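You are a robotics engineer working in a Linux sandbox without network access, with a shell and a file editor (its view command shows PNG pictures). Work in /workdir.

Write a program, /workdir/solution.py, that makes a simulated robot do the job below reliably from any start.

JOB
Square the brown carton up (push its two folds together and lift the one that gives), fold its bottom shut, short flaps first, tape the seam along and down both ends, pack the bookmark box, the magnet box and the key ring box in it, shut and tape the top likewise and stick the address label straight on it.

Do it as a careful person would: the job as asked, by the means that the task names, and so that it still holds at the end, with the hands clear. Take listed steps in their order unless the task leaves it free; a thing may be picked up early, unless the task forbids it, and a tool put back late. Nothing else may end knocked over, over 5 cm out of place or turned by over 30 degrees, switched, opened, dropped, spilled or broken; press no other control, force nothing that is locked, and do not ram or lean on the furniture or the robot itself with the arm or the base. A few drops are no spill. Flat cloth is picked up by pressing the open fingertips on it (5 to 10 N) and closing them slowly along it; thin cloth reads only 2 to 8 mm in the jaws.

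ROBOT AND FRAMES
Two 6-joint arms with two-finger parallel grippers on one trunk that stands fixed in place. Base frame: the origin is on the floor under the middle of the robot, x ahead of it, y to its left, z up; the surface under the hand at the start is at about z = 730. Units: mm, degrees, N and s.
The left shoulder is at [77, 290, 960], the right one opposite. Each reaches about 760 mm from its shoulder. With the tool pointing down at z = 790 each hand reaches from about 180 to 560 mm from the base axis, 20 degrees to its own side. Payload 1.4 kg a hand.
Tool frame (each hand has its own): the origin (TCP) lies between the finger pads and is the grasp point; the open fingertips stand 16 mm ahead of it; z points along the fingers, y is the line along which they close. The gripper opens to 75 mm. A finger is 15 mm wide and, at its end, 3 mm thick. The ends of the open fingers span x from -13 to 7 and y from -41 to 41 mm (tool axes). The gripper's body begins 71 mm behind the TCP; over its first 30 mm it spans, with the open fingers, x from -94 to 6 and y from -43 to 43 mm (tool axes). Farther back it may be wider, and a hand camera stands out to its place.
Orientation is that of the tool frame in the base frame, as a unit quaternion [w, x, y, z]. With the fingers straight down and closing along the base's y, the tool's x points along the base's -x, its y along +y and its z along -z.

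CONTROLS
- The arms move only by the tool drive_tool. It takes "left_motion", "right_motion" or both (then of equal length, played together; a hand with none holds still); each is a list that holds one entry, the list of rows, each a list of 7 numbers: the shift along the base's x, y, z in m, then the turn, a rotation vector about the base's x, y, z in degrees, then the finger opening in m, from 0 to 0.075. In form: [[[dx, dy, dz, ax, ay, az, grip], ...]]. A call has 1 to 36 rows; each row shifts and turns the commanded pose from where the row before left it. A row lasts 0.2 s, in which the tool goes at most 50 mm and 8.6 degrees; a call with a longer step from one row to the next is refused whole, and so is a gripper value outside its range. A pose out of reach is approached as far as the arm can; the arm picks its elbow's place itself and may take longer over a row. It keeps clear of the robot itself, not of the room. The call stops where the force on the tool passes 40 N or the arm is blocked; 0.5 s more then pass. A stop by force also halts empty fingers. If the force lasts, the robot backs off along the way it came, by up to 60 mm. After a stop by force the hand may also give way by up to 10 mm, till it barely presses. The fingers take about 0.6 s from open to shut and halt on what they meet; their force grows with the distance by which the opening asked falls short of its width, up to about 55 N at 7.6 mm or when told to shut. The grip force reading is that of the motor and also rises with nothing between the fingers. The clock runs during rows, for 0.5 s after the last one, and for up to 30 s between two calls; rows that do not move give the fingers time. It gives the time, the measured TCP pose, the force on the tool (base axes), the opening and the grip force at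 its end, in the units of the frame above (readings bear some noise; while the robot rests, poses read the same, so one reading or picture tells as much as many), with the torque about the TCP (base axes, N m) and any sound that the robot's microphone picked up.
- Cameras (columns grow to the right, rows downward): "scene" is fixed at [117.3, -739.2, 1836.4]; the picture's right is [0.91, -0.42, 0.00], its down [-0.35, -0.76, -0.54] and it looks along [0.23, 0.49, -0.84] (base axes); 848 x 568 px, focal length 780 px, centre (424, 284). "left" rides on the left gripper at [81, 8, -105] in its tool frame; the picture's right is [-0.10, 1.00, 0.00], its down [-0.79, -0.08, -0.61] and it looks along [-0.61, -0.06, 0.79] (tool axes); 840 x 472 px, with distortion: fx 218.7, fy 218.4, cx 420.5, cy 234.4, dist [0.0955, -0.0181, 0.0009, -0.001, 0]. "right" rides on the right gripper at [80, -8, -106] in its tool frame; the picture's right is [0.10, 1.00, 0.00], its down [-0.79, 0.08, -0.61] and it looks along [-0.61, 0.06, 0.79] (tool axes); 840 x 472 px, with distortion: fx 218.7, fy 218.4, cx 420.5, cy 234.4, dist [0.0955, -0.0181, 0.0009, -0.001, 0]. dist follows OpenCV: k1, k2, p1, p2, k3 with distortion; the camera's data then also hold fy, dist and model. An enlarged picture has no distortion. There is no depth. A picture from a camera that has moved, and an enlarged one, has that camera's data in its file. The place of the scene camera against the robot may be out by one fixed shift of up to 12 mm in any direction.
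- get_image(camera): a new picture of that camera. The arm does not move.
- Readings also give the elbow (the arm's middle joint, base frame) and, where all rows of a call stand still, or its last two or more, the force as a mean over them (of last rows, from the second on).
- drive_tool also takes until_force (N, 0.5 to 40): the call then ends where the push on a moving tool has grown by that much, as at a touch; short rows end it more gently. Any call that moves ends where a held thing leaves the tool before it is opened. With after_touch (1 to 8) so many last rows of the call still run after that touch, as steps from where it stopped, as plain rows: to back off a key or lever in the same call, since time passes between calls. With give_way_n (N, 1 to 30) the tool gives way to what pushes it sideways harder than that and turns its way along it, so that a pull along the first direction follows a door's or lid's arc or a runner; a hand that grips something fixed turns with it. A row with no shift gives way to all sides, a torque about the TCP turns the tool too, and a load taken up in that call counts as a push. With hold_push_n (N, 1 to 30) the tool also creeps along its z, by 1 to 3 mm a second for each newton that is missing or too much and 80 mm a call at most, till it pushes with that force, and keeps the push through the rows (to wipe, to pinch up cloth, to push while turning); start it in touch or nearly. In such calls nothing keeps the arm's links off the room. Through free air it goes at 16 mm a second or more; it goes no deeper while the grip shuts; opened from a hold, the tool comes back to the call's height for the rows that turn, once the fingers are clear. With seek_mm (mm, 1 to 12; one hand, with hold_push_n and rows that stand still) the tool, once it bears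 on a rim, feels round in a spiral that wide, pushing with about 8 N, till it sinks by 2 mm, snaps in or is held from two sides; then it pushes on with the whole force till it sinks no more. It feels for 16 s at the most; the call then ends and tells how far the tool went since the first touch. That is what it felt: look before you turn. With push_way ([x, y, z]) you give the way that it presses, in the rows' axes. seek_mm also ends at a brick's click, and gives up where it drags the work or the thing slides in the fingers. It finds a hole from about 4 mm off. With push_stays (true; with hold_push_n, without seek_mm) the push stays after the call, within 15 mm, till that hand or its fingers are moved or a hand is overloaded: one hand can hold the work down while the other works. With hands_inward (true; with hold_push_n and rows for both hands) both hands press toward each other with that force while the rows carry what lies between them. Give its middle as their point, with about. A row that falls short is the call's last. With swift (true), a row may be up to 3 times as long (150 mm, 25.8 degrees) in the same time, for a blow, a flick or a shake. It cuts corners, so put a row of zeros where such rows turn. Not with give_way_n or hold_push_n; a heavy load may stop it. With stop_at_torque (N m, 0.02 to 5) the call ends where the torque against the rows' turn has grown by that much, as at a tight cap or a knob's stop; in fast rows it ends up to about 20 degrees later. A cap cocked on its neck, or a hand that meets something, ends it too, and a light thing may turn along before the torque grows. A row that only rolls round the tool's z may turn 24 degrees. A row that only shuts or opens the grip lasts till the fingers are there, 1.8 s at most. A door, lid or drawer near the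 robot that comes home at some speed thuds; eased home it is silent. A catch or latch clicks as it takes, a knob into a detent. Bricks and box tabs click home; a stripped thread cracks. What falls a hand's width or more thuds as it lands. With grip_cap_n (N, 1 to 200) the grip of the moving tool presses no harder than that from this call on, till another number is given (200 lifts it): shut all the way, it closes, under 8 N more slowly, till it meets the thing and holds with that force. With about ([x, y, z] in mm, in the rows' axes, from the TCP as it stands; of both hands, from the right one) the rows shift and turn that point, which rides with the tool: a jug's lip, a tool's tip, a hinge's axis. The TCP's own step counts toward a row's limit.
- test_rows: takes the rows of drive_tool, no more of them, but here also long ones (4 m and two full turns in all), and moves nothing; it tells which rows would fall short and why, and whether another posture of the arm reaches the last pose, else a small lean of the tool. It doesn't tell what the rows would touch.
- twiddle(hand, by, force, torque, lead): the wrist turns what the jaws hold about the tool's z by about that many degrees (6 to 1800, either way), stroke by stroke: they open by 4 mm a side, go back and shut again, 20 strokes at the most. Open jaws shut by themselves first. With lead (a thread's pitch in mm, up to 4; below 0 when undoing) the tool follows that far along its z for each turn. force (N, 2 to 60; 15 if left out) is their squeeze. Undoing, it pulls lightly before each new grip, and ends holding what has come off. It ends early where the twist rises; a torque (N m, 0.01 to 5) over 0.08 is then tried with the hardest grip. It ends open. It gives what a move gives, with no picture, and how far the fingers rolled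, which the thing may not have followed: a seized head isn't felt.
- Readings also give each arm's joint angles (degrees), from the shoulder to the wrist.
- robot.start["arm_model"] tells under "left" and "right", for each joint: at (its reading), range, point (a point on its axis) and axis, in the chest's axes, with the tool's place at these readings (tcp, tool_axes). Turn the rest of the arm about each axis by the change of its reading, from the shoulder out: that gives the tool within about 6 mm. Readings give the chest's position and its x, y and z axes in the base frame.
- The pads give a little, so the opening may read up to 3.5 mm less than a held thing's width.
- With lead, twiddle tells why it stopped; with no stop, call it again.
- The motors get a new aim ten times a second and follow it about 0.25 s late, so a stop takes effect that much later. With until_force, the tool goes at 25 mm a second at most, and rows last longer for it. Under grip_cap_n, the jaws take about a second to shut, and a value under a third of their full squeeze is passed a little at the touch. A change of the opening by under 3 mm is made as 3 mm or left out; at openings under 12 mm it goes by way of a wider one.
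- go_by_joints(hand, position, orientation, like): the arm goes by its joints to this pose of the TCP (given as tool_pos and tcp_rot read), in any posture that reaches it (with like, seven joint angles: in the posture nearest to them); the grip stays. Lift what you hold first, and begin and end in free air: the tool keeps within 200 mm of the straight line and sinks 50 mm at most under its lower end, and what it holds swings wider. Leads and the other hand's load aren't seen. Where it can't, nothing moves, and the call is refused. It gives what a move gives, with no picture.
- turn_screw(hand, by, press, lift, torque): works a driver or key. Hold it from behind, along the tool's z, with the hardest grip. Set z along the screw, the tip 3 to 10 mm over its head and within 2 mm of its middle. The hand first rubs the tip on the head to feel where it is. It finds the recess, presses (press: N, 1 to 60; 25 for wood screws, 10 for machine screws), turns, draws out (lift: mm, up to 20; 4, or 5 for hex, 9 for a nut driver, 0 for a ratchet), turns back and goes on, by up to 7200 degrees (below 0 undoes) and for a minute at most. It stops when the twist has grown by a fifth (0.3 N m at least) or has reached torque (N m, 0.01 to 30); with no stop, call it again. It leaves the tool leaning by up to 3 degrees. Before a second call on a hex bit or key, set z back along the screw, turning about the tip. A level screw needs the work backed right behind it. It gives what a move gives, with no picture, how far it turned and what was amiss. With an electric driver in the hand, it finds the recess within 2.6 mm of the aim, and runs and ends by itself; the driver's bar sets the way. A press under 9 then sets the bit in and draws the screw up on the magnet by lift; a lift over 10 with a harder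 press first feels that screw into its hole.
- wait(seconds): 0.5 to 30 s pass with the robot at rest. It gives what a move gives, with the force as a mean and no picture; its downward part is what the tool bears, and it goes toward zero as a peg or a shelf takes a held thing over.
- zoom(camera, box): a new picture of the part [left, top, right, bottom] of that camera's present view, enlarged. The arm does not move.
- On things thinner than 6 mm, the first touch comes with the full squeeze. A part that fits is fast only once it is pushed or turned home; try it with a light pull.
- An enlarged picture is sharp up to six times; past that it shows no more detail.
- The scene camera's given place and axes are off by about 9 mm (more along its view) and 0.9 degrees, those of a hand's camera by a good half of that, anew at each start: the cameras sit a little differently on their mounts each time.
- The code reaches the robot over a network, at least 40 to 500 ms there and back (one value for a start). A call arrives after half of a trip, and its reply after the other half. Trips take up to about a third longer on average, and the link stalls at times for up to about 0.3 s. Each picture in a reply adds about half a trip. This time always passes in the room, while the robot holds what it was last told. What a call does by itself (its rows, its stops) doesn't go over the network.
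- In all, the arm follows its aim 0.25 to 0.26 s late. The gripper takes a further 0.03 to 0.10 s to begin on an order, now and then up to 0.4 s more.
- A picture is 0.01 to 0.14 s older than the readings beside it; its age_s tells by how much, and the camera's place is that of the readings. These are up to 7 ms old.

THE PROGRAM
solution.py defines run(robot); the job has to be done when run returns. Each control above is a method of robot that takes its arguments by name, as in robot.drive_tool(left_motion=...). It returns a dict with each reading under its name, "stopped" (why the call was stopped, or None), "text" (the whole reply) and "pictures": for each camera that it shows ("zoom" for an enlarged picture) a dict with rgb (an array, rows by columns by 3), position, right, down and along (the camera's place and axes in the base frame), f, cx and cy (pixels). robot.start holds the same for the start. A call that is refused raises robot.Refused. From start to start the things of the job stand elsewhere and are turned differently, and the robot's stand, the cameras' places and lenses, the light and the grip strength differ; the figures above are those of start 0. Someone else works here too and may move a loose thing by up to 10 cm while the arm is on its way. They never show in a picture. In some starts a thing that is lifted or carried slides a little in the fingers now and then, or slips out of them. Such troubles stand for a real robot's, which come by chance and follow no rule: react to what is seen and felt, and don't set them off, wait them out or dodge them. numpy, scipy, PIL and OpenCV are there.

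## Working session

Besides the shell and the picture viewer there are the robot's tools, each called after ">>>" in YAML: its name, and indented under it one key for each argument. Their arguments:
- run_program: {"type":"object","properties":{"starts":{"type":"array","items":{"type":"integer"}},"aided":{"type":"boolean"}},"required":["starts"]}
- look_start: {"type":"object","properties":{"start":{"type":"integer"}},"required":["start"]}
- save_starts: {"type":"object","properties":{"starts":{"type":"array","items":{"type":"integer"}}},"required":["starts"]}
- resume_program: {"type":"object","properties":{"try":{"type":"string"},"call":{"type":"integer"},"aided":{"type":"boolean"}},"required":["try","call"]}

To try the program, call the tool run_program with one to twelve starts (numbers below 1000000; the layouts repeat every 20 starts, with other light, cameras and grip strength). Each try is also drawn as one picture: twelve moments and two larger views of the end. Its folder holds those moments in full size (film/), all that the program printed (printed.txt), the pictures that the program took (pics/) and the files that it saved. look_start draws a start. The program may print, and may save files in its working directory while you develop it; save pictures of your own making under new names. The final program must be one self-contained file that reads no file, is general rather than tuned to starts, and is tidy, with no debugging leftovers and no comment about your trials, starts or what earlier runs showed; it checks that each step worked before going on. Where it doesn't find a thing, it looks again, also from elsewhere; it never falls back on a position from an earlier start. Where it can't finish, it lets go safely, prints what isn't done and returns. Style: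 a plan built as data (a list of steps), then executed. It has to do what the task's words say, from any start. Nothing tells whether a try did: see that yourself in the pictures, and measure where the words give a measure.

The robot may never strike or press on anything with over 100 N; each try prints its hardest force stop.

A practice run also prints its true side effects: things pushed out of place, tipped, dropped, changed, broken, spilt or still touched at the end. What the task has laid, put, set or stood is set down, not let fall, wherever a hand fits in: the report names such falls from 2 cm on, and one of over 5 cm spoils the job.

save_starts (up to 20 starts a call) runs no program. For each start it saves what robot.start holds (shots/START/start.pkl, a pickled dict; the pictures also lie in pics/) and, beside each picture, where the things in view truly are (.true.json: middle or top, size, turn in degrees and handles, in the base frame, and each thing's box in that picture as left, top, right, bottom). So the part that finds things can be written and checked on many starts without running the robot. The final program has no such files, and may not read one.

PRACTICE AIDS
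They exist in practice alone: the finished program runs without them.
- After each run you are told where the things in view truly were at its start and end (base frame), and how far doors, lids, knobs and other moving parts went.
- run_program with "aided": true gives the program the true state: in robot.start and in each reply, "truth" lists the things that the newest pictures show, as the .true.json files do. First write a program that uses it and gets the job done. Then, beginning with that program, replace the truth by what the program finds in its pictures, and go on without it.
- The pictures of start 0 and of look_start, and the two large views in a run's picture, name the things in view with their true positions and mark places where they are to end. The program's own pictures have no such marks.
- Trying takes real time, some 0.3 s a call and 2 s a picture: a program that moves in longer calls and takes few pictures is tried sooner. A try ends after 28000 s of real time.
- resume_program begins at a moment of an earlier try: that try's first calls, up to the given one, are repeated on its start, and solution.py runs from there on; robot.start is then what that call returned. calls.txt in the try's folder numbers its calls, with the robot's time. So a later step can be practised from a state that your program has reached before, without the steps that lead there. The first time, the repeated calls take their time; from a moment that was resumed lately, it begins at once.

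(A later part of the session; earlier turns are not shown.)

```bash
cd /workdir/dev; cat > e4.py <<'EOF'
from ed import sub
sub('i','carton.on_flap("far", angle, 62, -45, lift)','carton.on_flap("far", angle, 47, -45, lift)')
sub('i','far_press(carton, 90, 2).pushing(-8 * UP)','far_press(carton, 90, 2).pushing(-11 * UP)')
sub('i','''    return {hand: tip_at(carton.on_flap(hand, angle, 60, -4 * SIDE[hand], lift) + up * UP,
                         rz(carton.yaw) @ ry(-12) @ leaning(-90 * SIDE[hand], 30), 40.0) for hand in HANDS}''',
'''    squaring, tilt = np.interp(angle, (0, 22), (-3, 4)) * (carton.under < 45), np.interp(angle, (15, 60), (55, 30))
    return {hand: tip_at(carton.on_flap(hand, angle, 60, -4 * SIDE[hand] - squaring, lift) + up * UP,
                         rz(carton.yaw) @ ry(-12) @ leaning(-90 * SIDE[hand], tilt), 40.0) for hand in HANDS}''')
sub('i','''    """The fingertips of both hands on the outside of the short flaps."""''','''    """The fingertips of both hands on the outside of the short flaps; they lie low at first, so as not to slide."""''')
sub('i','leaning(carton.yaw + carton.shear - 90, 25), grip)','leaning(carton.yaw + carton.shear - 90, 30), grip)')
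sub('i','rotation=ry(-12) @ aim.rotation) for','rotation=ry(-8) @ aim.rotation) for')
sub('i','short_pinch(bent(carton, 140), 8)','short_pinch(bent(carton, SHEAR_PEAK), 8)')
sub('i','''    peak = 138
''','''    peak = SHEAR_PEAK
''')
sub('i','peak = min(148, peak + 90 - job.carton.shear) if job.carton.shear < 90 else 180 - job.carton.shear - 10','peak = SHEAR_PEAK if job.carton.shear < 90 else 165 - job.carton.shear')
sub('i','''SHORT_PEAK = 137


''','')
sub('i','''def short_pinch(''','''SHEAR_PEAK, SHORT_PEAK = 152, 137  # card springs back: so far are the walls and the short flaps bent


def short_pinch(''')
sub('i','''    if not job.glance(CARTON, HANDS, ["shear", *SIDES]):
        raise Trouble("the carton has not come along")
    carton = job.carton
''','''    if rig[LEFT].gap() < 1.5:
        raise Trouble("the far flap has slipped from the fingers")
    job.glance(CARTON, HANDS, ["shear", "left", "right"])
    carton = job.carton
''')
sub('f','free), 0.05)','free), 0.02)')
sub('d','''    def varied(self, name, amount):
        if name in SIDES:''','''    def sprung(self):
        """The same carton with nothing holding its flaps down."""
        far, near = (angle * (0.57 if angle > 60 else 1) for angle in (self.flap("far"), self.flap("near")))
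        return self.folded(far=far, near=near, **{side: min(self.flap(side), 68 if far < 25 else 89) for side in HANDS})

    def varied(self, name, amount):
        if name in SIDES:''')
sub('e','''def find_carton(guesses, views, others):
    """Looks widely round the guesses, whatever the carton's shear and flaps may have become."""
    fits = []
    for guess in guesses:
        shapes = [guess] if guess.upright or guess.under > 45 else [guess.sheared(shear) for shear in (FLAT_SHEAR, 14, 30, 46, 62, 80)]
        fits += [locate(shape, views, others, {"x": 112, "y": 112, "yaw": 30}, ["shear"]) for shape in shapes]
    carton = max(fits, key=worth).thing
    if carton.upright:
        for side in SIDES:
            carton = locate(carton.folded(**{side: 42}), views, others, {side: 60}).thing
        fits.append(locate(carton, views, others, {**NEARBY, "shear": 18}, SIDES))
    return max(fits, key=worth)
''','''def likely_shapes(carton):
    """What may have become of the carton when it was left to itself."""
    if not carton.upright:
        return [carton] if carton.under > 45 else [carton.sheared(shear) for shear in (FLAT_SHEAR, 14, 30, 46, 62, 80)]
    loose = carton.sprung()
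    shapes = [carton] + [loose] * (loose.flaps != carton.flaps)
    if carton.under < 45 and carton.flap("far") < 25:
        shapes += [replace(loose, shear=shear).placed(carton.centre, carton.yaw + (carton.shear - shear) / 2)
                   for shear in (52, 64, 76, 88, 102) if abs(shear - carton.shear) > 6]
    return shapes


def find_carton(guesses, views, others):
    """Looks widely round the guesses, whatever the carton's shear and flaps may have become."""
    fits = [locate(shape, views, others, {"x": 112, "y": 112, "yaw": 30}, ["shear"]) for guess in guesses for shape in likely_shapes(guess)]
    carton = max(fits, key=worth).thing
    if carton.upright:
        for side in HANDS if carton.flap("far") < 25 else ():
            carton = locate(carton.folded(**{side: 36}), views, others, {side: 42}).thing
        for side in ("far", "near"):
            carton = locate(carton, views, others, {side: 24}).thing
        fits.append(locate(carton, views, others, {**NEARBY, "shear": 12}, SIDES))
    return max(fits, key=worth)
''')
sub('h','if margin > (8 if job.carton.shear < LOOSE_SHEAR else -2):','if margin > (3 if job.carton.shear < LOOSE_SHEAR else -2):')
sub('h','''def fold_lift(carton, tilt):
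    turn = rz(carton.yaw)
    return tip_at(carton.left_fold() + turn @ (-42, -397, 0), turn @ rx(22) @ leaning(0, tilt))


def lift_moments(carton, tilt):
    return [{RIGHT: fold_lift(carton, tilt).moved(shift)} for shift in ((0, 0, 12), (0, -12, 60), (0, 50, 95))]


''','')
sub('h','''def push_moments(carton, tilt):''','''def fold_lift(carton, tilt):
    """The same hand just beside the flat carton, from where it hooks the right fold."""
    return fold_push(carton, tilt, FLAT_SHEAR, (-25, -14, 0))


def lift_moments(carton, tilt):
    return [{RIGHT: fold_lift(carton, tilt).moved(shift)} for shift in ((0, 0, 4), (0, -12, 60), (0, 50, 95))]


def push_moments(carton, tilt):''')
sub('h','''    rig.move(above(15))
    rig.settle(*HANDS)
    lifter = rig.feel_down(RIGHT, 30).up(2)
    rig.move({RIGHT: lifter})
    holder = rig.feel_down(LEFT, 30)
    rig.move(*({LEFT: holder.moved(turn @ shift)} for shift in ((0, 0, 7), (22, 0, 7), (24, 0, 0))), speed=4)
''','''    rig.move(above(15))
    rig.settle(*HANDS)
    holder = rig.feel_down(LEFT, 30)
    rig.move({LEFT: holder.up(6)})
    rig.settle(LEFT)
    lifter = rig.feel_down(RIGHT, 30).up(3)
    rig.move({RIGHT: lifter}, *({LEFT: holder.moved(turn @ shift)} for shift in ((22, 0, 6), (24, 0, 0))), speed=4, loose=True)
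''')
sub('h','for reach in (17, 25, 33):','for reach in (24, 31, 38):')
sub('h','''    rig.move({RIGHT: lifter.moved(turn @ (0, -15, 15))}, {RIGHT: lifter.moved(turn @ (0, -25, 60))}, speed=8)''','''    rig.move(*({RIGHT: lifter.moved(turn @ shift)} for shift in ((0, -12, 15), (0, -32, 22), (0, -38, 60))), speed=8, loose=True)''')
EOF
python3 e4.py && ./bld tries=3; (time V=1 python3 dry3.py 1 8 4 6 9 1 5 18 ) 2>&1 | cut -c1-300
```

```text
4 ok 196c 43p 10s lttgr:41@340,-660,35 mttg:57 otc:5@396,-170,-12(4s) stc:49 stc:48 stcu:16 stcu:16 ftsf:21@380,-80,0 ttc:21@410,-100,46
6 ok 197c 43p 11s lttgr:39@420,-620,35 mttg:39 otc:10@388,-210,-4(5s) stc:35 stc:34 stcu:14 stcu:14 ftsf:26@360,-55,0 ttc:18@395,-100,41
9 ok 196c 43p 11s lttgr:40@320,-620,35 mttg:62 otc:10@396,-210,4(4s) stc:58 stc:77 stcu:16 stcu:16 ftsf:38@380,-55,0 ttc:17@395,-100,41
1 ok 185c 41p 14s lttgr:2@460,-600,45 mttg:8 otc:-1@372,-230,0 stc:27 stc:30 otc:-1@372,-230,0 stcu:16 stcu:16 ftsf:22@360,-55,0 ttc:7@365,-80,36
5 ok 184c 41p 14s lttgr:38@340,-660,35 mttg:55 otc:-0@372,-250,-8(4s) stc:57 stc:57 otc:-0@372,-250,-8(4s) stcu:15 stcu:15 ftsf:24@360,-105,-8 ttc:19@380,-120,36
18 ok 196c 43p 12s lttgr:40@360,-620,35 mttg:63 otc:7@396,-250,-12(5s) stc:51 stc:62 stcu:13 stcu:13 ftsf:24@380,-55,0 ttc:18@410,-100,46

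real	1m13.802s
user	1m13.233s
sys	0m0.133s
```

>>> run_program:
  starts: [2,4,6,7,12]
  aided: true

```text
start 2: the program ran to its end; ended at 1530 s after 843 calls; force stops 1, the hardest at 40 N; side effects: none; picture: runs/088_start2/film.png
truly, at the start (base frame, mm): brown carton middle [471.0, -127.0, 732.0], turned -101.0 degrees; bookmark box middle [405.0, 201.0, 742.0], turned -27.0 degrees; brown carton inside top [427.0, -119.0, 813.0], turned -101.0 degrees; magnet box middle [498.0, 89.0, 746.0], turned 7.0 degrees; key ring box middle [310.0, 8.0, 744.0], turned -177.0 degrees; address label middle [671.0, 44.0, 805.0], turned -61.0 degrees; chipboard gift tag middle [340.0, 590.0, 761.0], turned -7.0 degrees; kitchen scale tare button middle [365.0, 674.0, 779.0], slid to -0.0 (shut 0.0, open 2.0); chipboard gift tag middle [170.0, 590.0, 761.0], turned 6.0 degrees; brown carton front bottom flap middle [381.0, -110.0, 732.0], turned to 0.0 degrees (shut 90.0, open 0.0); brown carton left bottom flap middle [391.0, -81.0, 738.0], turned to 0.0 degrees (shut 90.0, open 0.0); brown carton back bottom flap middle [351.0, -267.0, 741.0], turned to 0.0 degrees (shut 90.0, open 0.0); brown carton left wall middle [476.0, -98.0, 738.0], turned to 2.0 degrees (shut 90.0, open 0.0); brown carton right bottom flap middle [350.0, -298.0, 735.0], turned to -0.0 degrees (shut 90.0, open 0.0); kitchen scale middle [310.0, 760.0, 769.0], turned 0.0 degrees; brown carton back wall middle [441.0, -284.0, 741.0], turned to 178.0 degrees (shut 90.0, open 0.0)
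truly, at the end (base frame, mm): brown carton middle [498.0, -96.0, 782.0], turned -22.0 degrees; address label middle [671.0, 44.0, 805.0], turned -61.0 degrees; chipboard gift tag middle [170.0, 590.0, 761.0], turned 6.0 degrees; chipboard gift tag middle [340.0, 590.0, 761.0], turned -7.0 degrees; kitchen scale tare button middle [365.0, 674.0, 779.0], slid to -0.0 (shut 0.0, open 2.0); kitchen scale middle [310.0, 760.0, 769.0], turned 0.0 degrees; teal tape gun middle [466.0, -607.0, 759.0], turned 36.0 degrees; brown carton back wall middle [439.0, -249.0, 782.0], turned to 91.1 degrees (shut 90.0, open 0.0); brown carton back top flap middle [455.0, -211.0, 833.0], turned to 90.3 degrees (shut 90.0, open 0.0)
truly, parts that move: kitchen scale tare button slides from 0 (shut) to 2 (open) mm: -0 at the start, -0 to -0 on the way, -0 at the end; brown carton front bottom flap turns from 90 (shut) to 0 (open) degrees: 0 at the start, -5 to 90.3 on the way, 90 at the end; brown carton left bottom flap turns from 90 (shut) to 0 (open) degrees: 0 at the start, -0.6 to 130.8 on the way, 89.7 at the end; brown carton back bottom flap turns from 90 (shut) to 0 (open) degrees: 0 at the start, -8.2 to 90.3 on the way, 90 at the end; brown carton left wall turns from 90 (shut) to 0 (open) degrees: 2 at the start, 2 to 120.8 on the way, 88.9 at the end; brown carton right bottom flap turns from 90 (shut) to 0 (open) degrees: -0 at the start, -2.2 to 130.3 on the way, 89.7 at the end; brown carton back wall turns from 90 (shut) to 0 (open) degrees: 178 at the start, 59.2 to 178 on the way, 91.1 at the end; brown carton right wall turns from 90 (shut) to 0 (open) degrees: 2 at the start, 2 to 120.8 on the way, 88.9 at the end

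start 4: the program ran to its end; ended at 362 s after 166 calls; force stops 0; side effects: none; picture: runs/088_start4/film.png
truly, at the start (base frame, mm): brown carton middle [379.0, -208.0, 732.0], turned -102.0 degrees; bookmark box middle [258.0, 106.0, 742.0], turned -116.0 degrees; brown carton inside top [336.0, -199.0, 813.0], turned -102.0 degrees; magnet box middle [443.0, 44.0, 746.0], turned 67.0 degrees; key ring box middle [224.0, -41.0, 744.0], turned 67.0 degrees; address label middle [553.0, 64.0, 805.0], turned -77.0 degrees; brown carton left bottom flap middle [300.0, -161.0, 738.0], turned to 0.0 degrees (shut 90.0, open 0.0); brown carton left wall middle [386.0, -179.0, 738.0], turned to 2.0 degrees (shut 90.0, open 0.0); brown carton front bottom flap middle [290.0, -189.0, 732.0], turned to 0.0 degrees (shut 90.0, open 0.0); chipboard gift tag middle [240.0, 540.0, 761.0], turned -7.0 degrees; kitchen scale tare button middle [265.0, 624.0, 779.0], slid to -0.0 (shut 0.0, open 2.0); brown carton back bottom flap middle [256.0, -345.0, 741.0], turned to 0.0 degrees (shut 90.0, open 0.0); brown carton back wall middle [345.0, -365.0, 741.0], turned to 178.0 degrees (shut 90.0, open 0.0); brown carton left top flap middle [471.0, -197.0, 738.0], turned to 0.0 degrees (shut 90.0, open 0.0); brown carton front top flap middle [468.0, -228.0, 732.0], turned to 0.0 degrees (shut 90.0, open 0.0); brown carton right bottom flap middle [254.0, -376.0, 735.0], turned to -0.0 degrees (shut 90.0, open 0.0)
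truly, at the end (base frame, mm): brown carton middle [408.0, -108.0, 732.0], turned -102.0 degrees; bookmark box middle [283.0, 170.0, 742.0], turned 180.0 degrees; brown carton inside top [365.0, -99.0, 813.0], turned -102.0 degrees; magnet box middle [451.0, 170.0, 746.0], turned 0.0 degrees; key ring box middle [223.0, 265.0, 774.0], turned 0.0 degrees; address label middle [553.0, 64.0, 805.0], turned -77.0 degrees; chipboard gift tag middle [240.0, 540.0, 761.0], turned -7.0 degrees; teal tape gun middle [345.0, -661.0, 759.0], turned 35.0 degrees; brown carton right bottom flap middle [284.0, -277.0, 735.0], turned to -0.0 degrees (shut 90.0, open 0.0); brown carton back bottom flap middle [286.0, -246.0, 741.0], turned to 0.0 degrees (shut 90.0, open 0.0); brown carton right wall middle [369.0, -295.0, 735.0], turned to 2.0 degrees (shut 90.0, open 0.0); brown carton back wall middle [376.0, -265.0, 741.0], turned to 178.0 degrees (shut 90.0, open 0.0); brown carton right top flap middle [455.0, -312.0, 735.0], turned to -0.0 degrees (shut 90.0, open 0.0)
truly, parts that move: brown carton left bottom flap turns from 90 (shut) to 0 (open) degrees: 0 at the start, 0 to 0 on the way, 0 at the end; brown carton left wall turns from 90 (shut) to 0 (open) degrees: 2 at the start, 2 to 2 on the way, 2 at the end; brown carton front bottom flap turns from 90 (shut) to 0 (open) degrees: 0 at the start, 0 to 0 on the way, 0 at the end; kitchen scale tare button slides from 0 (shut) to 2 (open) mm: -0 at the start, -0 to -0 on the way, -0 at the end; brown carton back bottom flap turns from 90 (shut) to 0 (open) degrees: 0 at the start, 0 to 0 on the way, 0 at the end; brown carton back wall turns from 90 (shut) to 0 (open) degrees: 178 at the start, 178 to 178 on the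 way, 178 at the end; brown carton left top flap turns from 90 (shut) to 0 (open) degrees: 0 at the start, 0 to 0 on the way, 0 at the end; brown carton front top flap turns from 90 (shut) to 0 (open) degrees: 0 at the start, 0 to 0 on the way, 0 at the end

start 6: the program ran to its end; ended at 978 s after 515 calls; force stops 1, the hardest at 43 N; side effects: none; picture: runs/088_start6/film.png
truly, at the start (base frame, mm): brown carton middle [291.0, -191.0, 732.0], turned -95.0 degrees; bookmark box middle [311.0, 157.0, 742.0], turned -92.0 degrees; brown carton inside top [246.0, -187.0, 813.0], turned -95.0 degrees; magnet box middle [414.0, 61.0, 746.0], turned -60.0 degrees; key ring box middle [244.0, 4.0, 744.0], turned 1.0 degrees; address label middle [529.0, 66.0, 805.0], turned -96.0 degrees; chipboard gift tag middle [240.0, 590.0, 761.0], turned -7.0 degrees; brown carton left wall middle [294.0, -161.0, 738.0], turned to 2.0 degrees (shut 90.0, open 0.0); brown carton left bottom flap middle [207.0, -153.0, 738.0], turned to 0.0 degrees (shut 90.0, open 0.0); brown carton left top flap middle [381.0, -169.0, 738.0], turned to 0.0 degrees (shut 90.0, open 0.0); brown carton front bottom flap middle [200.0, -183.0, 732.0], turned to 0.0 degrees (shut 90.0, open 0.0); brown carton front top flap middle [382.0, -200.0, 732.0], turned to 0.0 degrees (shut 90.0, open 0.0); brown carton back wall middle [276.0, -350.0, 741.0], turned to 178.0 degrees (shut 90.0, open 0.0); brown carton back bottom flap middle [185.0, -342.0, 741.0], turned to 0.0 degrees (shut 90.0, open 0.0); brown carton back top flap middle [367.0, -359.0, 741.0], turned to 0.0 degrees (shut 90.0, open 0.0); kitchen scale middle [210.0, 760.0, 769.0], turned 0.0 degrees
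truly, at the end (base frame, mm): brown carton middle [219.0, -11.0, 861.0], turned -59.0 degrees; bookmark box middle [271.0, 218.0, 742.0], turned 1.0 degrees; brown carton inside top [289.0, 31.0, 906.0], turned -59.0 degrees; magnet box middle [437.0, 216.0, 746.0], turned 0.0 degrees; key ring box middle [227.0, 314.0, 774.0], turned -1.0 degrees; address label middle [529.0, 66.0, 805.0], turned -96.0 degrees; teal tape gun middle [435.0, -618.0, 759.0], turned 36.0 degrees; brown carton left wall middle [231.0, 127.0, 861.0], turned to 89.9 degrees (shut 90.0, open 0.0); brown carton left bottom flap middle [252.0, 92.0, 911.0], turned to 86.2 degrees (shut 90.0, open 0.0)
truly, parts that move: brown carton left wall turns from 90 (shut) to 0 (open) degrees: 2 at the start, 2 to 127.2 on the way, 89.9 at the end; brown carton left bottom flap turns from 90 (shut) to 0 (open) degrees: 0 at the start, -1 to 133 on the way, 86.2 at the end; brown carton left top flap turns from 90 (shut) to 0 (open) degrees: 0 at the start, -0.4 to 0.5 on the way, 0.2 at the end; brown carton front bottom flap turns from 90 (shut) to 0 (open) degrees: 0 at the start, -1.5 to 90.3 on the way, 39.9 at the end; brown carton front top flap turns from 90 (shut) to 0 (open) degrees: 0 at the start, -1.3 to 3.4 on the way, -0.5 at the end; brown carton back wall turns from 90 (shut) to 0 (open) degrees: 178 at the start, 52.8 to 178 on the way, 90.1 at the end; brown carton back bottom flap turns from 90 (shut) to 0 (open) degrees: 0 at the start, -7 to 90.3 on the way, 39.9 at the end; brown carton back top flap turns from 90 (shut) to 0 (open) degrees: 0 at the start, -2.5 to 5.4 on the way, 0.2 at the end

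start 7: the program ran to its end; ended at 491 s after 258 calls; force stops 0; side effects: none; picture: runs/088_start7/film.png
truly, at the start (base frame, mm): brown carton middle [443.0, -89.0, 732.0], turned -87.0 degrees; bookmark box middle [459.0, 279.0, 742.0], turned 51.0 degrees; brown carton inside top [399.0, -92.0, 813.0], turned -87.0 degrees; magnet box middle [523.0, 127.0, 746.0], turned 24.0 degrees; key ring box middle [373.0, 126.0, 744.0], turned -145.0 degrees; address label middle [695.0, 114.0, 805.0], turned -94.0 degrees; brown carton left bottom flap middle [354.0, -64.0, 738.0], turned to 0.0 degrees (shut 90.0, open 0.0); brown carton front bottom flap middle [352.0, -94.0, 732.0], turned to 0.0 degrees (shut 90.0, open 0.0); brown carton left wall middle [441.0, -59.0, 738.0], turned to 2.0 degrees (shut 90.0, open 0.0); brown carton back bottom flap middle [361.0, -254.0, 741.0], turned to 0.0 degrees (shut 90.0, open 0.0); brown carton right bottom flap middle [367.0, -284.0, 735.0], turned to -0.0 degrees (shut 90.0, open 0.0); brown carton back wall middle [452.0, -249.0, 741.0], turned to 178.0 degrees (shut 90.0, open 0.0); brown carton left top flap middle [529.0, -54.0, 738.0], turned to 0.0 degrees (shut 90.0, open 0.0); brown carton front top flap middle [534.0, -84.0, 732.0], turned to 0.0 degrees (shut 90.0, open 0.0); brown carton right wall middle [454.0, -279.0, 735.0], turned to 2.0 degrees (shut 90.0, open 0.0); chipboard gift tag middle [170.0, 690.0, 761.0], turned 6.0 degrees
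truly, at the end (base frame, mm): brown carton middle [293.0, -83.0, 861.0], turned -83.0 degrees; bookmark box middle [459.0, 279.0, 742.0], turned 51.0 degrees; brown carton inside top [374.0, -73.0, 906.0], turned -83.0 degrees; magnet box middle [291.0, 306.0, 746.0], turned 0.0 degrees; key ring box middle [594.0, 321.0, 744.0], turned -180.0 degrees; address label middle [695.0, 114.0, 805.0], turned -94.0 degrees; chipboard gift tag middle [170.0, 690.0, 761.0], turned 6.0 degrees; chipboard gift tag middle [340.0, 690.0, 761.0], turned -7.0 degrees; brown carton right bottom flap middle [387.0, -180.0, 948.0], turned to 14.2 degrees (shut 90.0, open 0.0); brown carton right wall middle [388.0, -190.0, 861.0], turned to 85.7 degrees (shut 90.0, open 0.0); teal tape gun middle [467.0, -598.0, 759.0], turned 36.0 degrees; brown carton front bottom flap middle [292.0, -83.0, 953.0], turned to -1.4 degrees (shut 90.0, open 0.0); brown carton right top flap middle [387.0, -190.0, 774.0], turned to 0.7 degrees (shut 90.0, open 0.0)
truly, parts that move: brown carton left bottom flap turns from 90 (shut) to 0 (open) degrees: 0 at the start, 0 to 34.7 on the way, 15 at the end; brown carton front bottom flap turns from 90 (shut) to 0 (open) degrees: 0 at the start, -1.4 to 0.3 on the way, -1.4 at the end; brown carton left wall turns from 90 (shut) to 0 (open) degrees: 2 at the start, 2 to 123.3 on the way, 85.7 at the end; brown carton back bottom flap turns from 90 (shut) to 0 (open) degrees: 0 at the start, -7.4 to 4 on the way, -1.4 at the end; brown carton right bottom flap turns from 90 (shut) to 0 (open) degrees: -0 at the start, -2.1 to 33.2 on the way, 14.2 at the end; brown carton back wall turns from 90 (shut) to 0 (open) degrees: 178 at the start, 56.7 to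 178 on the way, 94.3 at the end; brown carton left top flap turns from 90 (shut) to 0 (open) degrees: 0 at the start, 0 to 0.1 on the way, 0 at the end; brown carton front top flap turns from 90 (shut) to 0 (open) degrees: 0 at the start, 0 to 1.1 on the way, 0.7 at the end

start 12: the program ran to its end; ended at 513 s after 267 calls; force stops 3, the hardest at 40 N; side effects: none; picture: runs/088_start12/film.png
truly, at the start (base frame, mm): brown carton middle [460.0, -220.0, 732.0], turned -90.0 degrees; bookmark box middle [357.0, 6.0, 742.0], turned -96.0 degrees; brown carton inside top [415.0, -220.0, 813.0], turned -90.0 degrees; magnet box middle [558.0, -1.0, 746.0], turned 129.0 degrees; key ring box middle [564.0, 141.0, 744.0], turned -3.0 degrees; address label middle [708.0, 17.0, 805.0], turned -120.0 degrees; brown carton left bottom flap middle [372.0, -190.0, 738.0], turned to 0.0 degrees (shut 90.0, open 0.0); brown carton front bottom flap middle [368.0, -220.0, 732.0], turned to 0.0 degrees (shut 90.0, open 0.0); brown carton back bottom flap middle [368.0, -380.0, 741.0], turned to 0.0 degrees (shut 90.0, open 0.0); brown carton left wall middle [460.0, -190.0, 738.0], turned to 2.0 degrees (shut 90.0, open 0.0); chipboard gift tag middle [220.0, 540.0, 761.0], turned 6.0 degrees; brown carton right bottom flap middle [372.0, -410.0, 735.0], turned to -0.0 degrees (shut 90.0, open 0.0); chipboard gift tag middle [390.0, 540.0, 761.0], turned -7.0 degrees; brown carton back wall middle [459.0, -380.0, 741.0], turned to 178.0 degrees (shut 90.0, open 0.0); brown carton right wall middle [459.0, -410.0, 735.0], turned to 2.0 degrees (shut 90.0, open 0.0); brown carton left top flap middle [547.0, -190.0, 738.0], turned to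 0.0 degrees (shut 90.0, open 0.0)
truly, at the end (base frame, mm): brown carton middle [490.0, -98.0, 732.0], turned -104.0 degrees; brown carton inside top [446.0, -88.0, 813.0], turned -104.0 degrees; address label middle [709.0, 17.0, 805.0], turned -120.0 degrees; teal tape gun middle [421.0, -623.0, 759.0], turned 36.0 degrees; brown carton right bottom flap middle [359.0, -262.0, 735.0], turned to 0.1 degrees (shut 90.0, open 0.0); brown carton back bottom flap middle [363.0, -232.0, 741.0], turned to 0.0 degrees (shut 90.0, open 0.0); brown carton right wall middle [444.0, -283.0, 735.0], turned to 2.0 degrees (shut 90.0, open 0.0)
truly, parts that move: brown carton left bottom flap turns from 90 (shut) to 0 (open) degrees: 0 at the start, -0.7 to 5.6 on the way, 0.3 at the end; brown carton front bottom flap turns from 90 (shut) to 0 (open) degrees: 0 at the start, -5.4 to 0.9 on the way, 0.1 at the end; brown carton back bottom flap turns from 90 (shut) to 0 (open) degrees: 0 at the start, 0 to 0.3 on the way, 0 at the end; brown carton left wall turns from 90 (shut) to 0 (open) degrees: 2 at the start, 2 to 2 on the way, 2 at the end; brown carton right bottom flap turns from 90 (shut) to 0 (open) degrees: -0 at the start, -0 to 0.1 on the way, 0.1 at the end; brown carton back wall turns from 90 (shut) to 0 (open) degrees: 178 at the start, 178 to 178 on the way, 178 at the end; brown carton right wall turns from 90 (shut) to 0 (open) degrees: 2 at the start, 2 to 2 on the way, 2 at the end; brown carton left top flap turns from 90 (shut) to 0 (open) degrees: 0 at the start, -0.8 to 0.5 on the way, -0.8 at the end
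```

```bash
cd /workdir/dev; ./S 088; python3 op.py 88; W=170 ./T 088_start12 3 | grep -E "prise|PRINT" | cut -c1-160 | sed -E 's/ b:[-0-9,]+//; s/ >>.*changed.*//' | head -26
```

```text
088_start12: last step 3 FAILED cpu 67 rej 5
    Trying to square the carton up: stopped in row 23 (left hand): the force on the tool passed its limit at 40 N (the readings are from after the stop).
    Trying to square the carton up: stopped in row 22 (left hand): the force on the tool passed its limit at 40 N (the readings are from after the stop).
    Trying to square the carton up: stopped in row 6 (left hand): the force on the tool passed its limit at 40 N (the readings are from after the stop).
088_start2: last step 21 FAILED cpu 137 rej 29
    Trying to square the carton up: stopped in row 23 (left hand): the force on the tool passed its limit at 40 N (the readings are from after the stop).
    Trying to stick the label on: the carton can't be found.
    Trying to stick the label on: the carton can't be found.
    Trying to stick the label on: the carton can't be found.
088_start4: last step 3 FAILED cpu 61 rej 2
    Trying to square the carton up: left hand out of reach, approached as far as the arm can: row 22 (row 22: the arm would meet the robot's body.
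    Trying to square the carton up: left hand out of reach, approached as far as the arm can: row 21 (row 21: the arm would meet the robot's body.
    Trying to square the carton up: left hand out of reach, approached as far as the arm can: row 22 (row 22: the arm would meet the robot's body.
088_start6: last step 8 FAILED cpu 103 rej 7
    Trying to fold the bottom's short flaps: the carton gives way instead of its flaps.
    Trying to tape the bottom: stopped in row 2 (left hand): the force on the tool passed its limit at 43 N (the readings are from after the stop).
    Trying to tape the bottom: left hand out of reach, approached as far as the arm can: row 1 (row 1: the arm would meet the other arm.
    Trying to tape the bottom: right hand out of reach, approached as far as the arm can: row 31 (row 31: joint 6 at its end (1 is at the shoulder).
088_start7: last step 6 FAILED cpu 66 rej 6
    Trying to fold the bottom's short flaps: the carton gives way instead of its flaps.
    Trying to fold the bottom's short flaps: the carton gives way instead of its flaps.
    Trying to fold the bottom's short flaps: no free way for the left and right hand.
088_start12 dr pr2/2 pr2/2 pr2/2 pr2/2 dr pr2/2
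088_start2 pr2/2 pr2/2 pr34/10 pu121/64
088_start4 dr
088_start6 dr pr2/2 dr pr2/2 dr pr2/2 dr pr2/2 pu127/66
088_start7 pr33/10 pu123/66
#141 prise/m L[318,-102,744] F[0,1,1] g0 R[403,-364,754] F[0,0,1] g26 
#143 prise/f L[319,-104,734] F[1,2,0] g0 
#144 prise/m L[320,-104,736] F[0,0,-1] g0 
#146 prise/f R[401,-362,744] F[1,-2,2] g26 
#147 prise/m L[342,-109,743] F[-4,3,6] g0 d[0,-1,-5] R[401,-362,744] F[2,0,0] g26 c[452,-191,736] w2
#148 prise/m L[340,-108,739] F[-4,-1,22] g0 d[-19,5,-25] c[452,-191,737] w2
#149 prise/m R[401,-355,742] F[0,-15,13] g26 d[3,15,2] c[452,-190,737] w2
#150 prise/m R[422,-342,813] F[2,-7,-7] g29 d[-16,24,23] c[448,-172,818] w2
#151 prise/m R[399,-348,773] F[-1,0,0] g26 c[472,-178,737] w2
#152 prise/m R[398,-391,802] F[0,-1,-1] g26 
#153 prise/m L[320,-104,786] F[1,-1,0] g0 
#161 prise/m L[330,-102,744] F[0,2,0] g0 R[438,-356,752] F[-1,0,1] g26 
#163 prise/f L[333,-103,733] F[-1,-1,3] g0 
#164 prise/m L[332,-103,736] F[0,-1,-2] g0 
#166 prise/f R[438,-356,744] F[2,-1,2] g26 
#167 prise/m L[359,-106,743] F[-2,2,6] g0 R[440,-356,745] F[0,0,0] g26 c[478,-180,737] w2
#168 prise/m L[356,-105,737] F[-3,0,24] g0 d[-18,3,-26] 
#169 prise/m R[437,-347,742] F[1,-12,7] g26 d[3,14,3] 
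#170 prise/m R[454,-333,815] F[3,-9,-7] g29 d[-15,24,22] c[468,-161,823] w2
#171 prise/m R[437,-340,771] F[-2,1,0] g26 c[498,-164,737] w2
#172 prise/m R[436,-383,804] F[2,-1,-1] g26 
#173 prise/m L[336,-104,784] F[0,0,-1] g0 
#181 prise/m L[352,-101,748] F[-1,1,0] g0 R[481,-342,754] F[-1,0,0] g26 
#183 prise/f L[352,-102,732] F[-1,-1,2] g0 
#184 prise/m L[352,-105,735] F[0,2,1] g0 
#187 prise/f R[480,-342,743] F[-2,1,1] g26 
```

```bash
cd /workdir/dev; for s in 12 2 4; do X=zzz W=210 ./T 088_start$s 3 | grep -B4 -m1 -E "PRINT" | sed -E 's/ b:[-0-9,]+//'; echo; done; X=zzz W=210 ./T 088_start12 3 | grep -B2 -E "PRINT" | tail -7 | cut -c1-130
```

```text
#188 prise/m L[377,-100,742] F[-3,1,7] g0 d[0,1,-7] R[481,-343,745] F[-3,1,1] g26 c[504,-166,737] w2
#189 prise/m L[375,-99,737] F[-4,-1,23] g0 d[-18,2,-27] 
#190 prise/m R[480,-335,742] F[-1,-14,11] g26 d[-1,16,2] 
#191 prise/m R[486,-311,820] F[1,0,0] g26 c[520,-125,736] w2 t:0,0,1,-1 >> stops so far: 1, the hardest at 40 N  23: the force on the tool passed its limit at 40 N (the readings are from after the
PRINT Trying to square the carton up:  23: the force on the tool passed its limit at 40 N (the readings are from after the stop).

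#161 prise/m L[358,-109,739] F[-3,3,7] g0 d[1,0,-7] R[442,-360,742] F[2,-1,-1] g26 c[482,-179,737] w2
#162 prise/m L[357,-108,734] F[-7,0,27] g0 d[-17,1,-26] 
#163 prise/m R[442,-353,737] F[2,-11,7] g27 d[1,16,5] 
#164 prise/m R[452,-331,815] F[0,1,0] g26 c[501,-141,737] w2 t:1,0,0,0 >> stops so far: 1, the hardest at 40 N  23: the force on the tool passed its limit at 40 N (the readings are from after the
PRINT Trying to square the carton up:  23: the force on the tool passed its limit at 40 N (the readings are from after the stop).

  see carton p39 m0.74/1712 [393,-178,738] y-11 err[1,9,2]~2 sh3 fl[0,0,0,0] REJECTED
  see carton p39 m0.83/1616 [390,-182,742] y-12 err[-2,5,7]~4 sh6 fl[0,0,0,0] 
#144 approach/t R[326,-354,788] F[0,0,1] g26 
#145 approach/t L[264,-87,784] F[-1,3,1] g0  >> left hand out of reach, approached as far as the arm can: row 22 (row 22: the arm would meet the robot's body; short by 3.0 mm and 0.0 degrees)
PRINT Trying to square the carton up: left hand out of reach, approached as far as the arm can: row 22 (row 22: the arm would meet the robot's body.

#215 prise/m R[503,-297,742] F[0,-10,6] g26 d[1,13,5]  >> stops so far: 1, the hardest at 40 N
#216 prise/m R[506,-278,815] F[-2,0,-1] g26 c[532,-94,736] w2 b:0,0,1,0 t:-1,0,1,-0 >> stops so far: 2, the hardest at 40 N  22: t
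PRINT Trying to square the carton up:  22: the force on the tool passed its limit at 40 N (the readings are from after the stop).
--
#260 prise/m R[397,-343,742] F[-1,-14,10] g27 d[3,16,4]  >> stops so far: 2, the hardest at 40 N
#261 prise/m R[397,-344,748] F[0,-1,0] g26 c[458,-172,736] w2 b:0,0,0,0 t:-1,0,1,-0 >> stops so far: 3, the hardest at 40 N  6: th
PRINT Trying to square the carton up:  6: the force on the tool passed its limit at 40 N (the readings are from after the stop).
```

```bash
cd /workdir/runs; grep -h "out of reach" 0[78]*/log.txt | grep -v PRINT | sed -E 's/.*>> //' | sort | uniq | cut -c1-260 | tail -22; cd ../dev; ./T 088_start7 5 | cut -c1-140; ./T 088_start7 6 1 9
```

```text
left hand out of reach, approached as far as the arm can: row 1 (row 1: the arm would meet the robot's body
left hand out of reach, approached as far as the arm can: row 10 (row 10: the arm can't take that pose from this posture; short by 6.0 mm and 4.0 degrees)
left hand out of reach, approached as far as the arm can: row 10 (row 10: the arm would meet the robot's body; short by 14.0 mm and 7.0 degrees)
left hand out of reach, approached as far as the arm can: row 12 (row 12: the arm can't take that pose from this posture; short by 7.0 mm and 4.0 degrees)
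left hand out of reach, approached as far as the arm can: row 13 (row 13: the arm can't take that pose from this posture; short by 8.0 mm and 4.0 degrees)
left hand out of reach, approached as far as the arm can: row 13 (row 13: the arm would meet the other arm the left forearm leant on something, up to 7 N
left hand out of reach, approached as far as the arm can: row 2 (row 2: the arm would meet the other arm
left hand out of reach, approached as far as the arm can: row 2 (row 2: the arm would meet the other arm; short by 10.0 mm and 0.0 degrees)
left hand out of reach, approached as far as the arm can: row 20 (row 20: the arm is stretched
left hand out of reach, approached as far as the arm can: row 21 (row 21: the arm would meet the robot's body; short by 4.0 mm and 1.0 degrees)
left hand out of reach, approached as far as the arm can: row 21 (row 21: the arm would meet the robot's body; short by 5.0 mm and 1.0 degrees)
left hand out of reach, approached as far as the arm can: row 22 (row 22: the arm would meet the robot's body; short by 3.0 mm and 0.0 degrees)
left hand out of reach, approached as far as the arm can: row 22 (row 22: the arm would meet the robot's body; short by 6.0 mm and 1.0 degrees)
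left hand out of reach, approached as far as the arm can: row 23 (row 23: the arm would meet the other arm; short by 36.0 mm and 6.0 degrees)
left hand out of reach, approached as far as the arm can: row 23 (row 23: the arm would meet the robot's body
left hand out of reach, approached as far as the arm can: row 3 (row 3: the arm would meet the other arm; short by 4.0 mm and 0.0 degrees)
left hand out of reach, approached as far as the arm can: row 7 (row 7: the arm can't take that pose from this posture; short by 9.0 mm and 2.0 degrees)
left hand out of reach, approached as far as the arm can: row 9 (row 9: the arm would meet the other arm
right hand out of reach, approached as far as the arm can: row 1 (row 1: the arm would meet the other arm; short by 4.0 mm and 1.0 degrees)
right hand out of reach, approached as far as the arm can: row 1 (row 1: the arm would meet the other arm; short by 6.0 mm and 2.0 degrees) stops so far: 1, the hardest at 43 N stopped in row 2 (left hand): the force on the tool passed its limit at 43 N (the r
right hand out of reach, approached as far as the arm can: row 31 (row 31: joint 6 at its end (1 is at the shoulder); short by 8.0 mm and 3.0 degrees) heard: snap stops so far: 1, the hardest at 43 N
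right hand out of reach, approached as far as the arm can: row 6 (row 6: the arm would meet the other arm
== 5 set it square
  see carton p45 m0.80/2336 [388,-92,861] y34 err[1,-6,0]~1 sh68 fl[-9,-1,1,1] 
#199 carry/m L[321,2,952] F[0,1,0] g75 R[445,-188,950] F[-2,0,0] g75 
#200 carry/g L[321,2,951] F[0,-2,1] g2 R[446,-187,950] F[0,1,2] g2 c[390,-90,861] w68 b:0,0,0,1
#201 carry/m L[369,33,954] F[1,-2,1] g2 R[379,-191,958] F[-1,0,-2] g2 c[376,-76,867] w89 b:2,-2,-1,-1
#202 carry/m L[371,34,951] F[0,-1,6] g2 R[383,-192,954] F[1,0,-1] g2 c[382,-77,864] w88 b:1,-2,-1,-1
#203 carry/g L[371,34,952] F[0,0,0] g70 R[377,-193,950] F[0,1,0] g70 c[377,-78,861] w86 b:1,-1,-1,-1
#204 carry/m L[352,32,1007] F[0,-2,1] g75 R[353,-189,1006] F[1,-1,-1] g75 
  see carton p47 m0.81/2144 [374,-79,861] y3 err[-3,0,0]~3 sh87 fl[-2,0,1,0] 
== 5 done call 206 cpu 2
== 6 fold the bottom's short flaps
  see carton p49 m0.73/2608 [372,-82,861] y3 err[-5,-3,0]~2 sh87 fl[-2,-3,-3,6] 
#213 fold_shorts/m L[364,48,968] F[0,1,0] g40 R[387,-214,968] F[1,0,0] g40 
#214 fold_shorts/m L[375,-3,960] F[-1,2,-1] g40 R[378,-163,957] F[1,-1,0] g40 c[368,-82,861] w42 b:4,4,-1,-1
  see carton p51 m0.35/2128 [377,-76,861] y-1 err[8,1,0]~69 sh87 fl[-6,36,7,35] REJECTED
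#217 fold_shorts/m L[368,69,1012] F[0,0,-1] g40 R[385,-236,1012] F[0,1,0] g40 c[366,-76,861] w58 b:2,1,-1,-1
PRINT Trying to fold the bottom's short flaps: the carton gives way instead of its flaps.
#218 free_hands:2981 
#219 back_off/m L[362,108,1089] F[-1,0,-2] g40 
```

```bash
cd /workdir/dev; cat > q2.py <<'EOF'
from off import *
M=metas('088_start7'); idx=[k for k,m in enumerate(M) if m['number'] in (48,49,50,51)]
V=views_of('088_start7',None,idx); save(tile([cv2.resize(v.rgb,None,fx=.75,fy=.75) for v in V],2))
for v in V[1::2]:
    print({n:(t['centre'],t.get('now')) for n,t in v.truth.items() if 'wall' in n or n=='brown carton'})
EOF
python3 q2.py
```

```text
PRINT {'brown carton': ([295.0, -78.0, 861.0], None), 'left wall': ([369.0, 33.0, 861.0], 85.6), 'back wall': ([459.0, -79.0, 861.0], 94.4), 'right wall': ([385.0, -190.0, 861.0], 85.6)}
PRINT {'brown carton': ([287.0, -88.0, 861.0], None), 'left wall': ([282.0, -11.0, 861.0], 42.2), 'back wall': ([449.0, -75.0, 861.0], 137.8), 'right wall': ([455.0, -152.0, 861.0], 42.2)}
```

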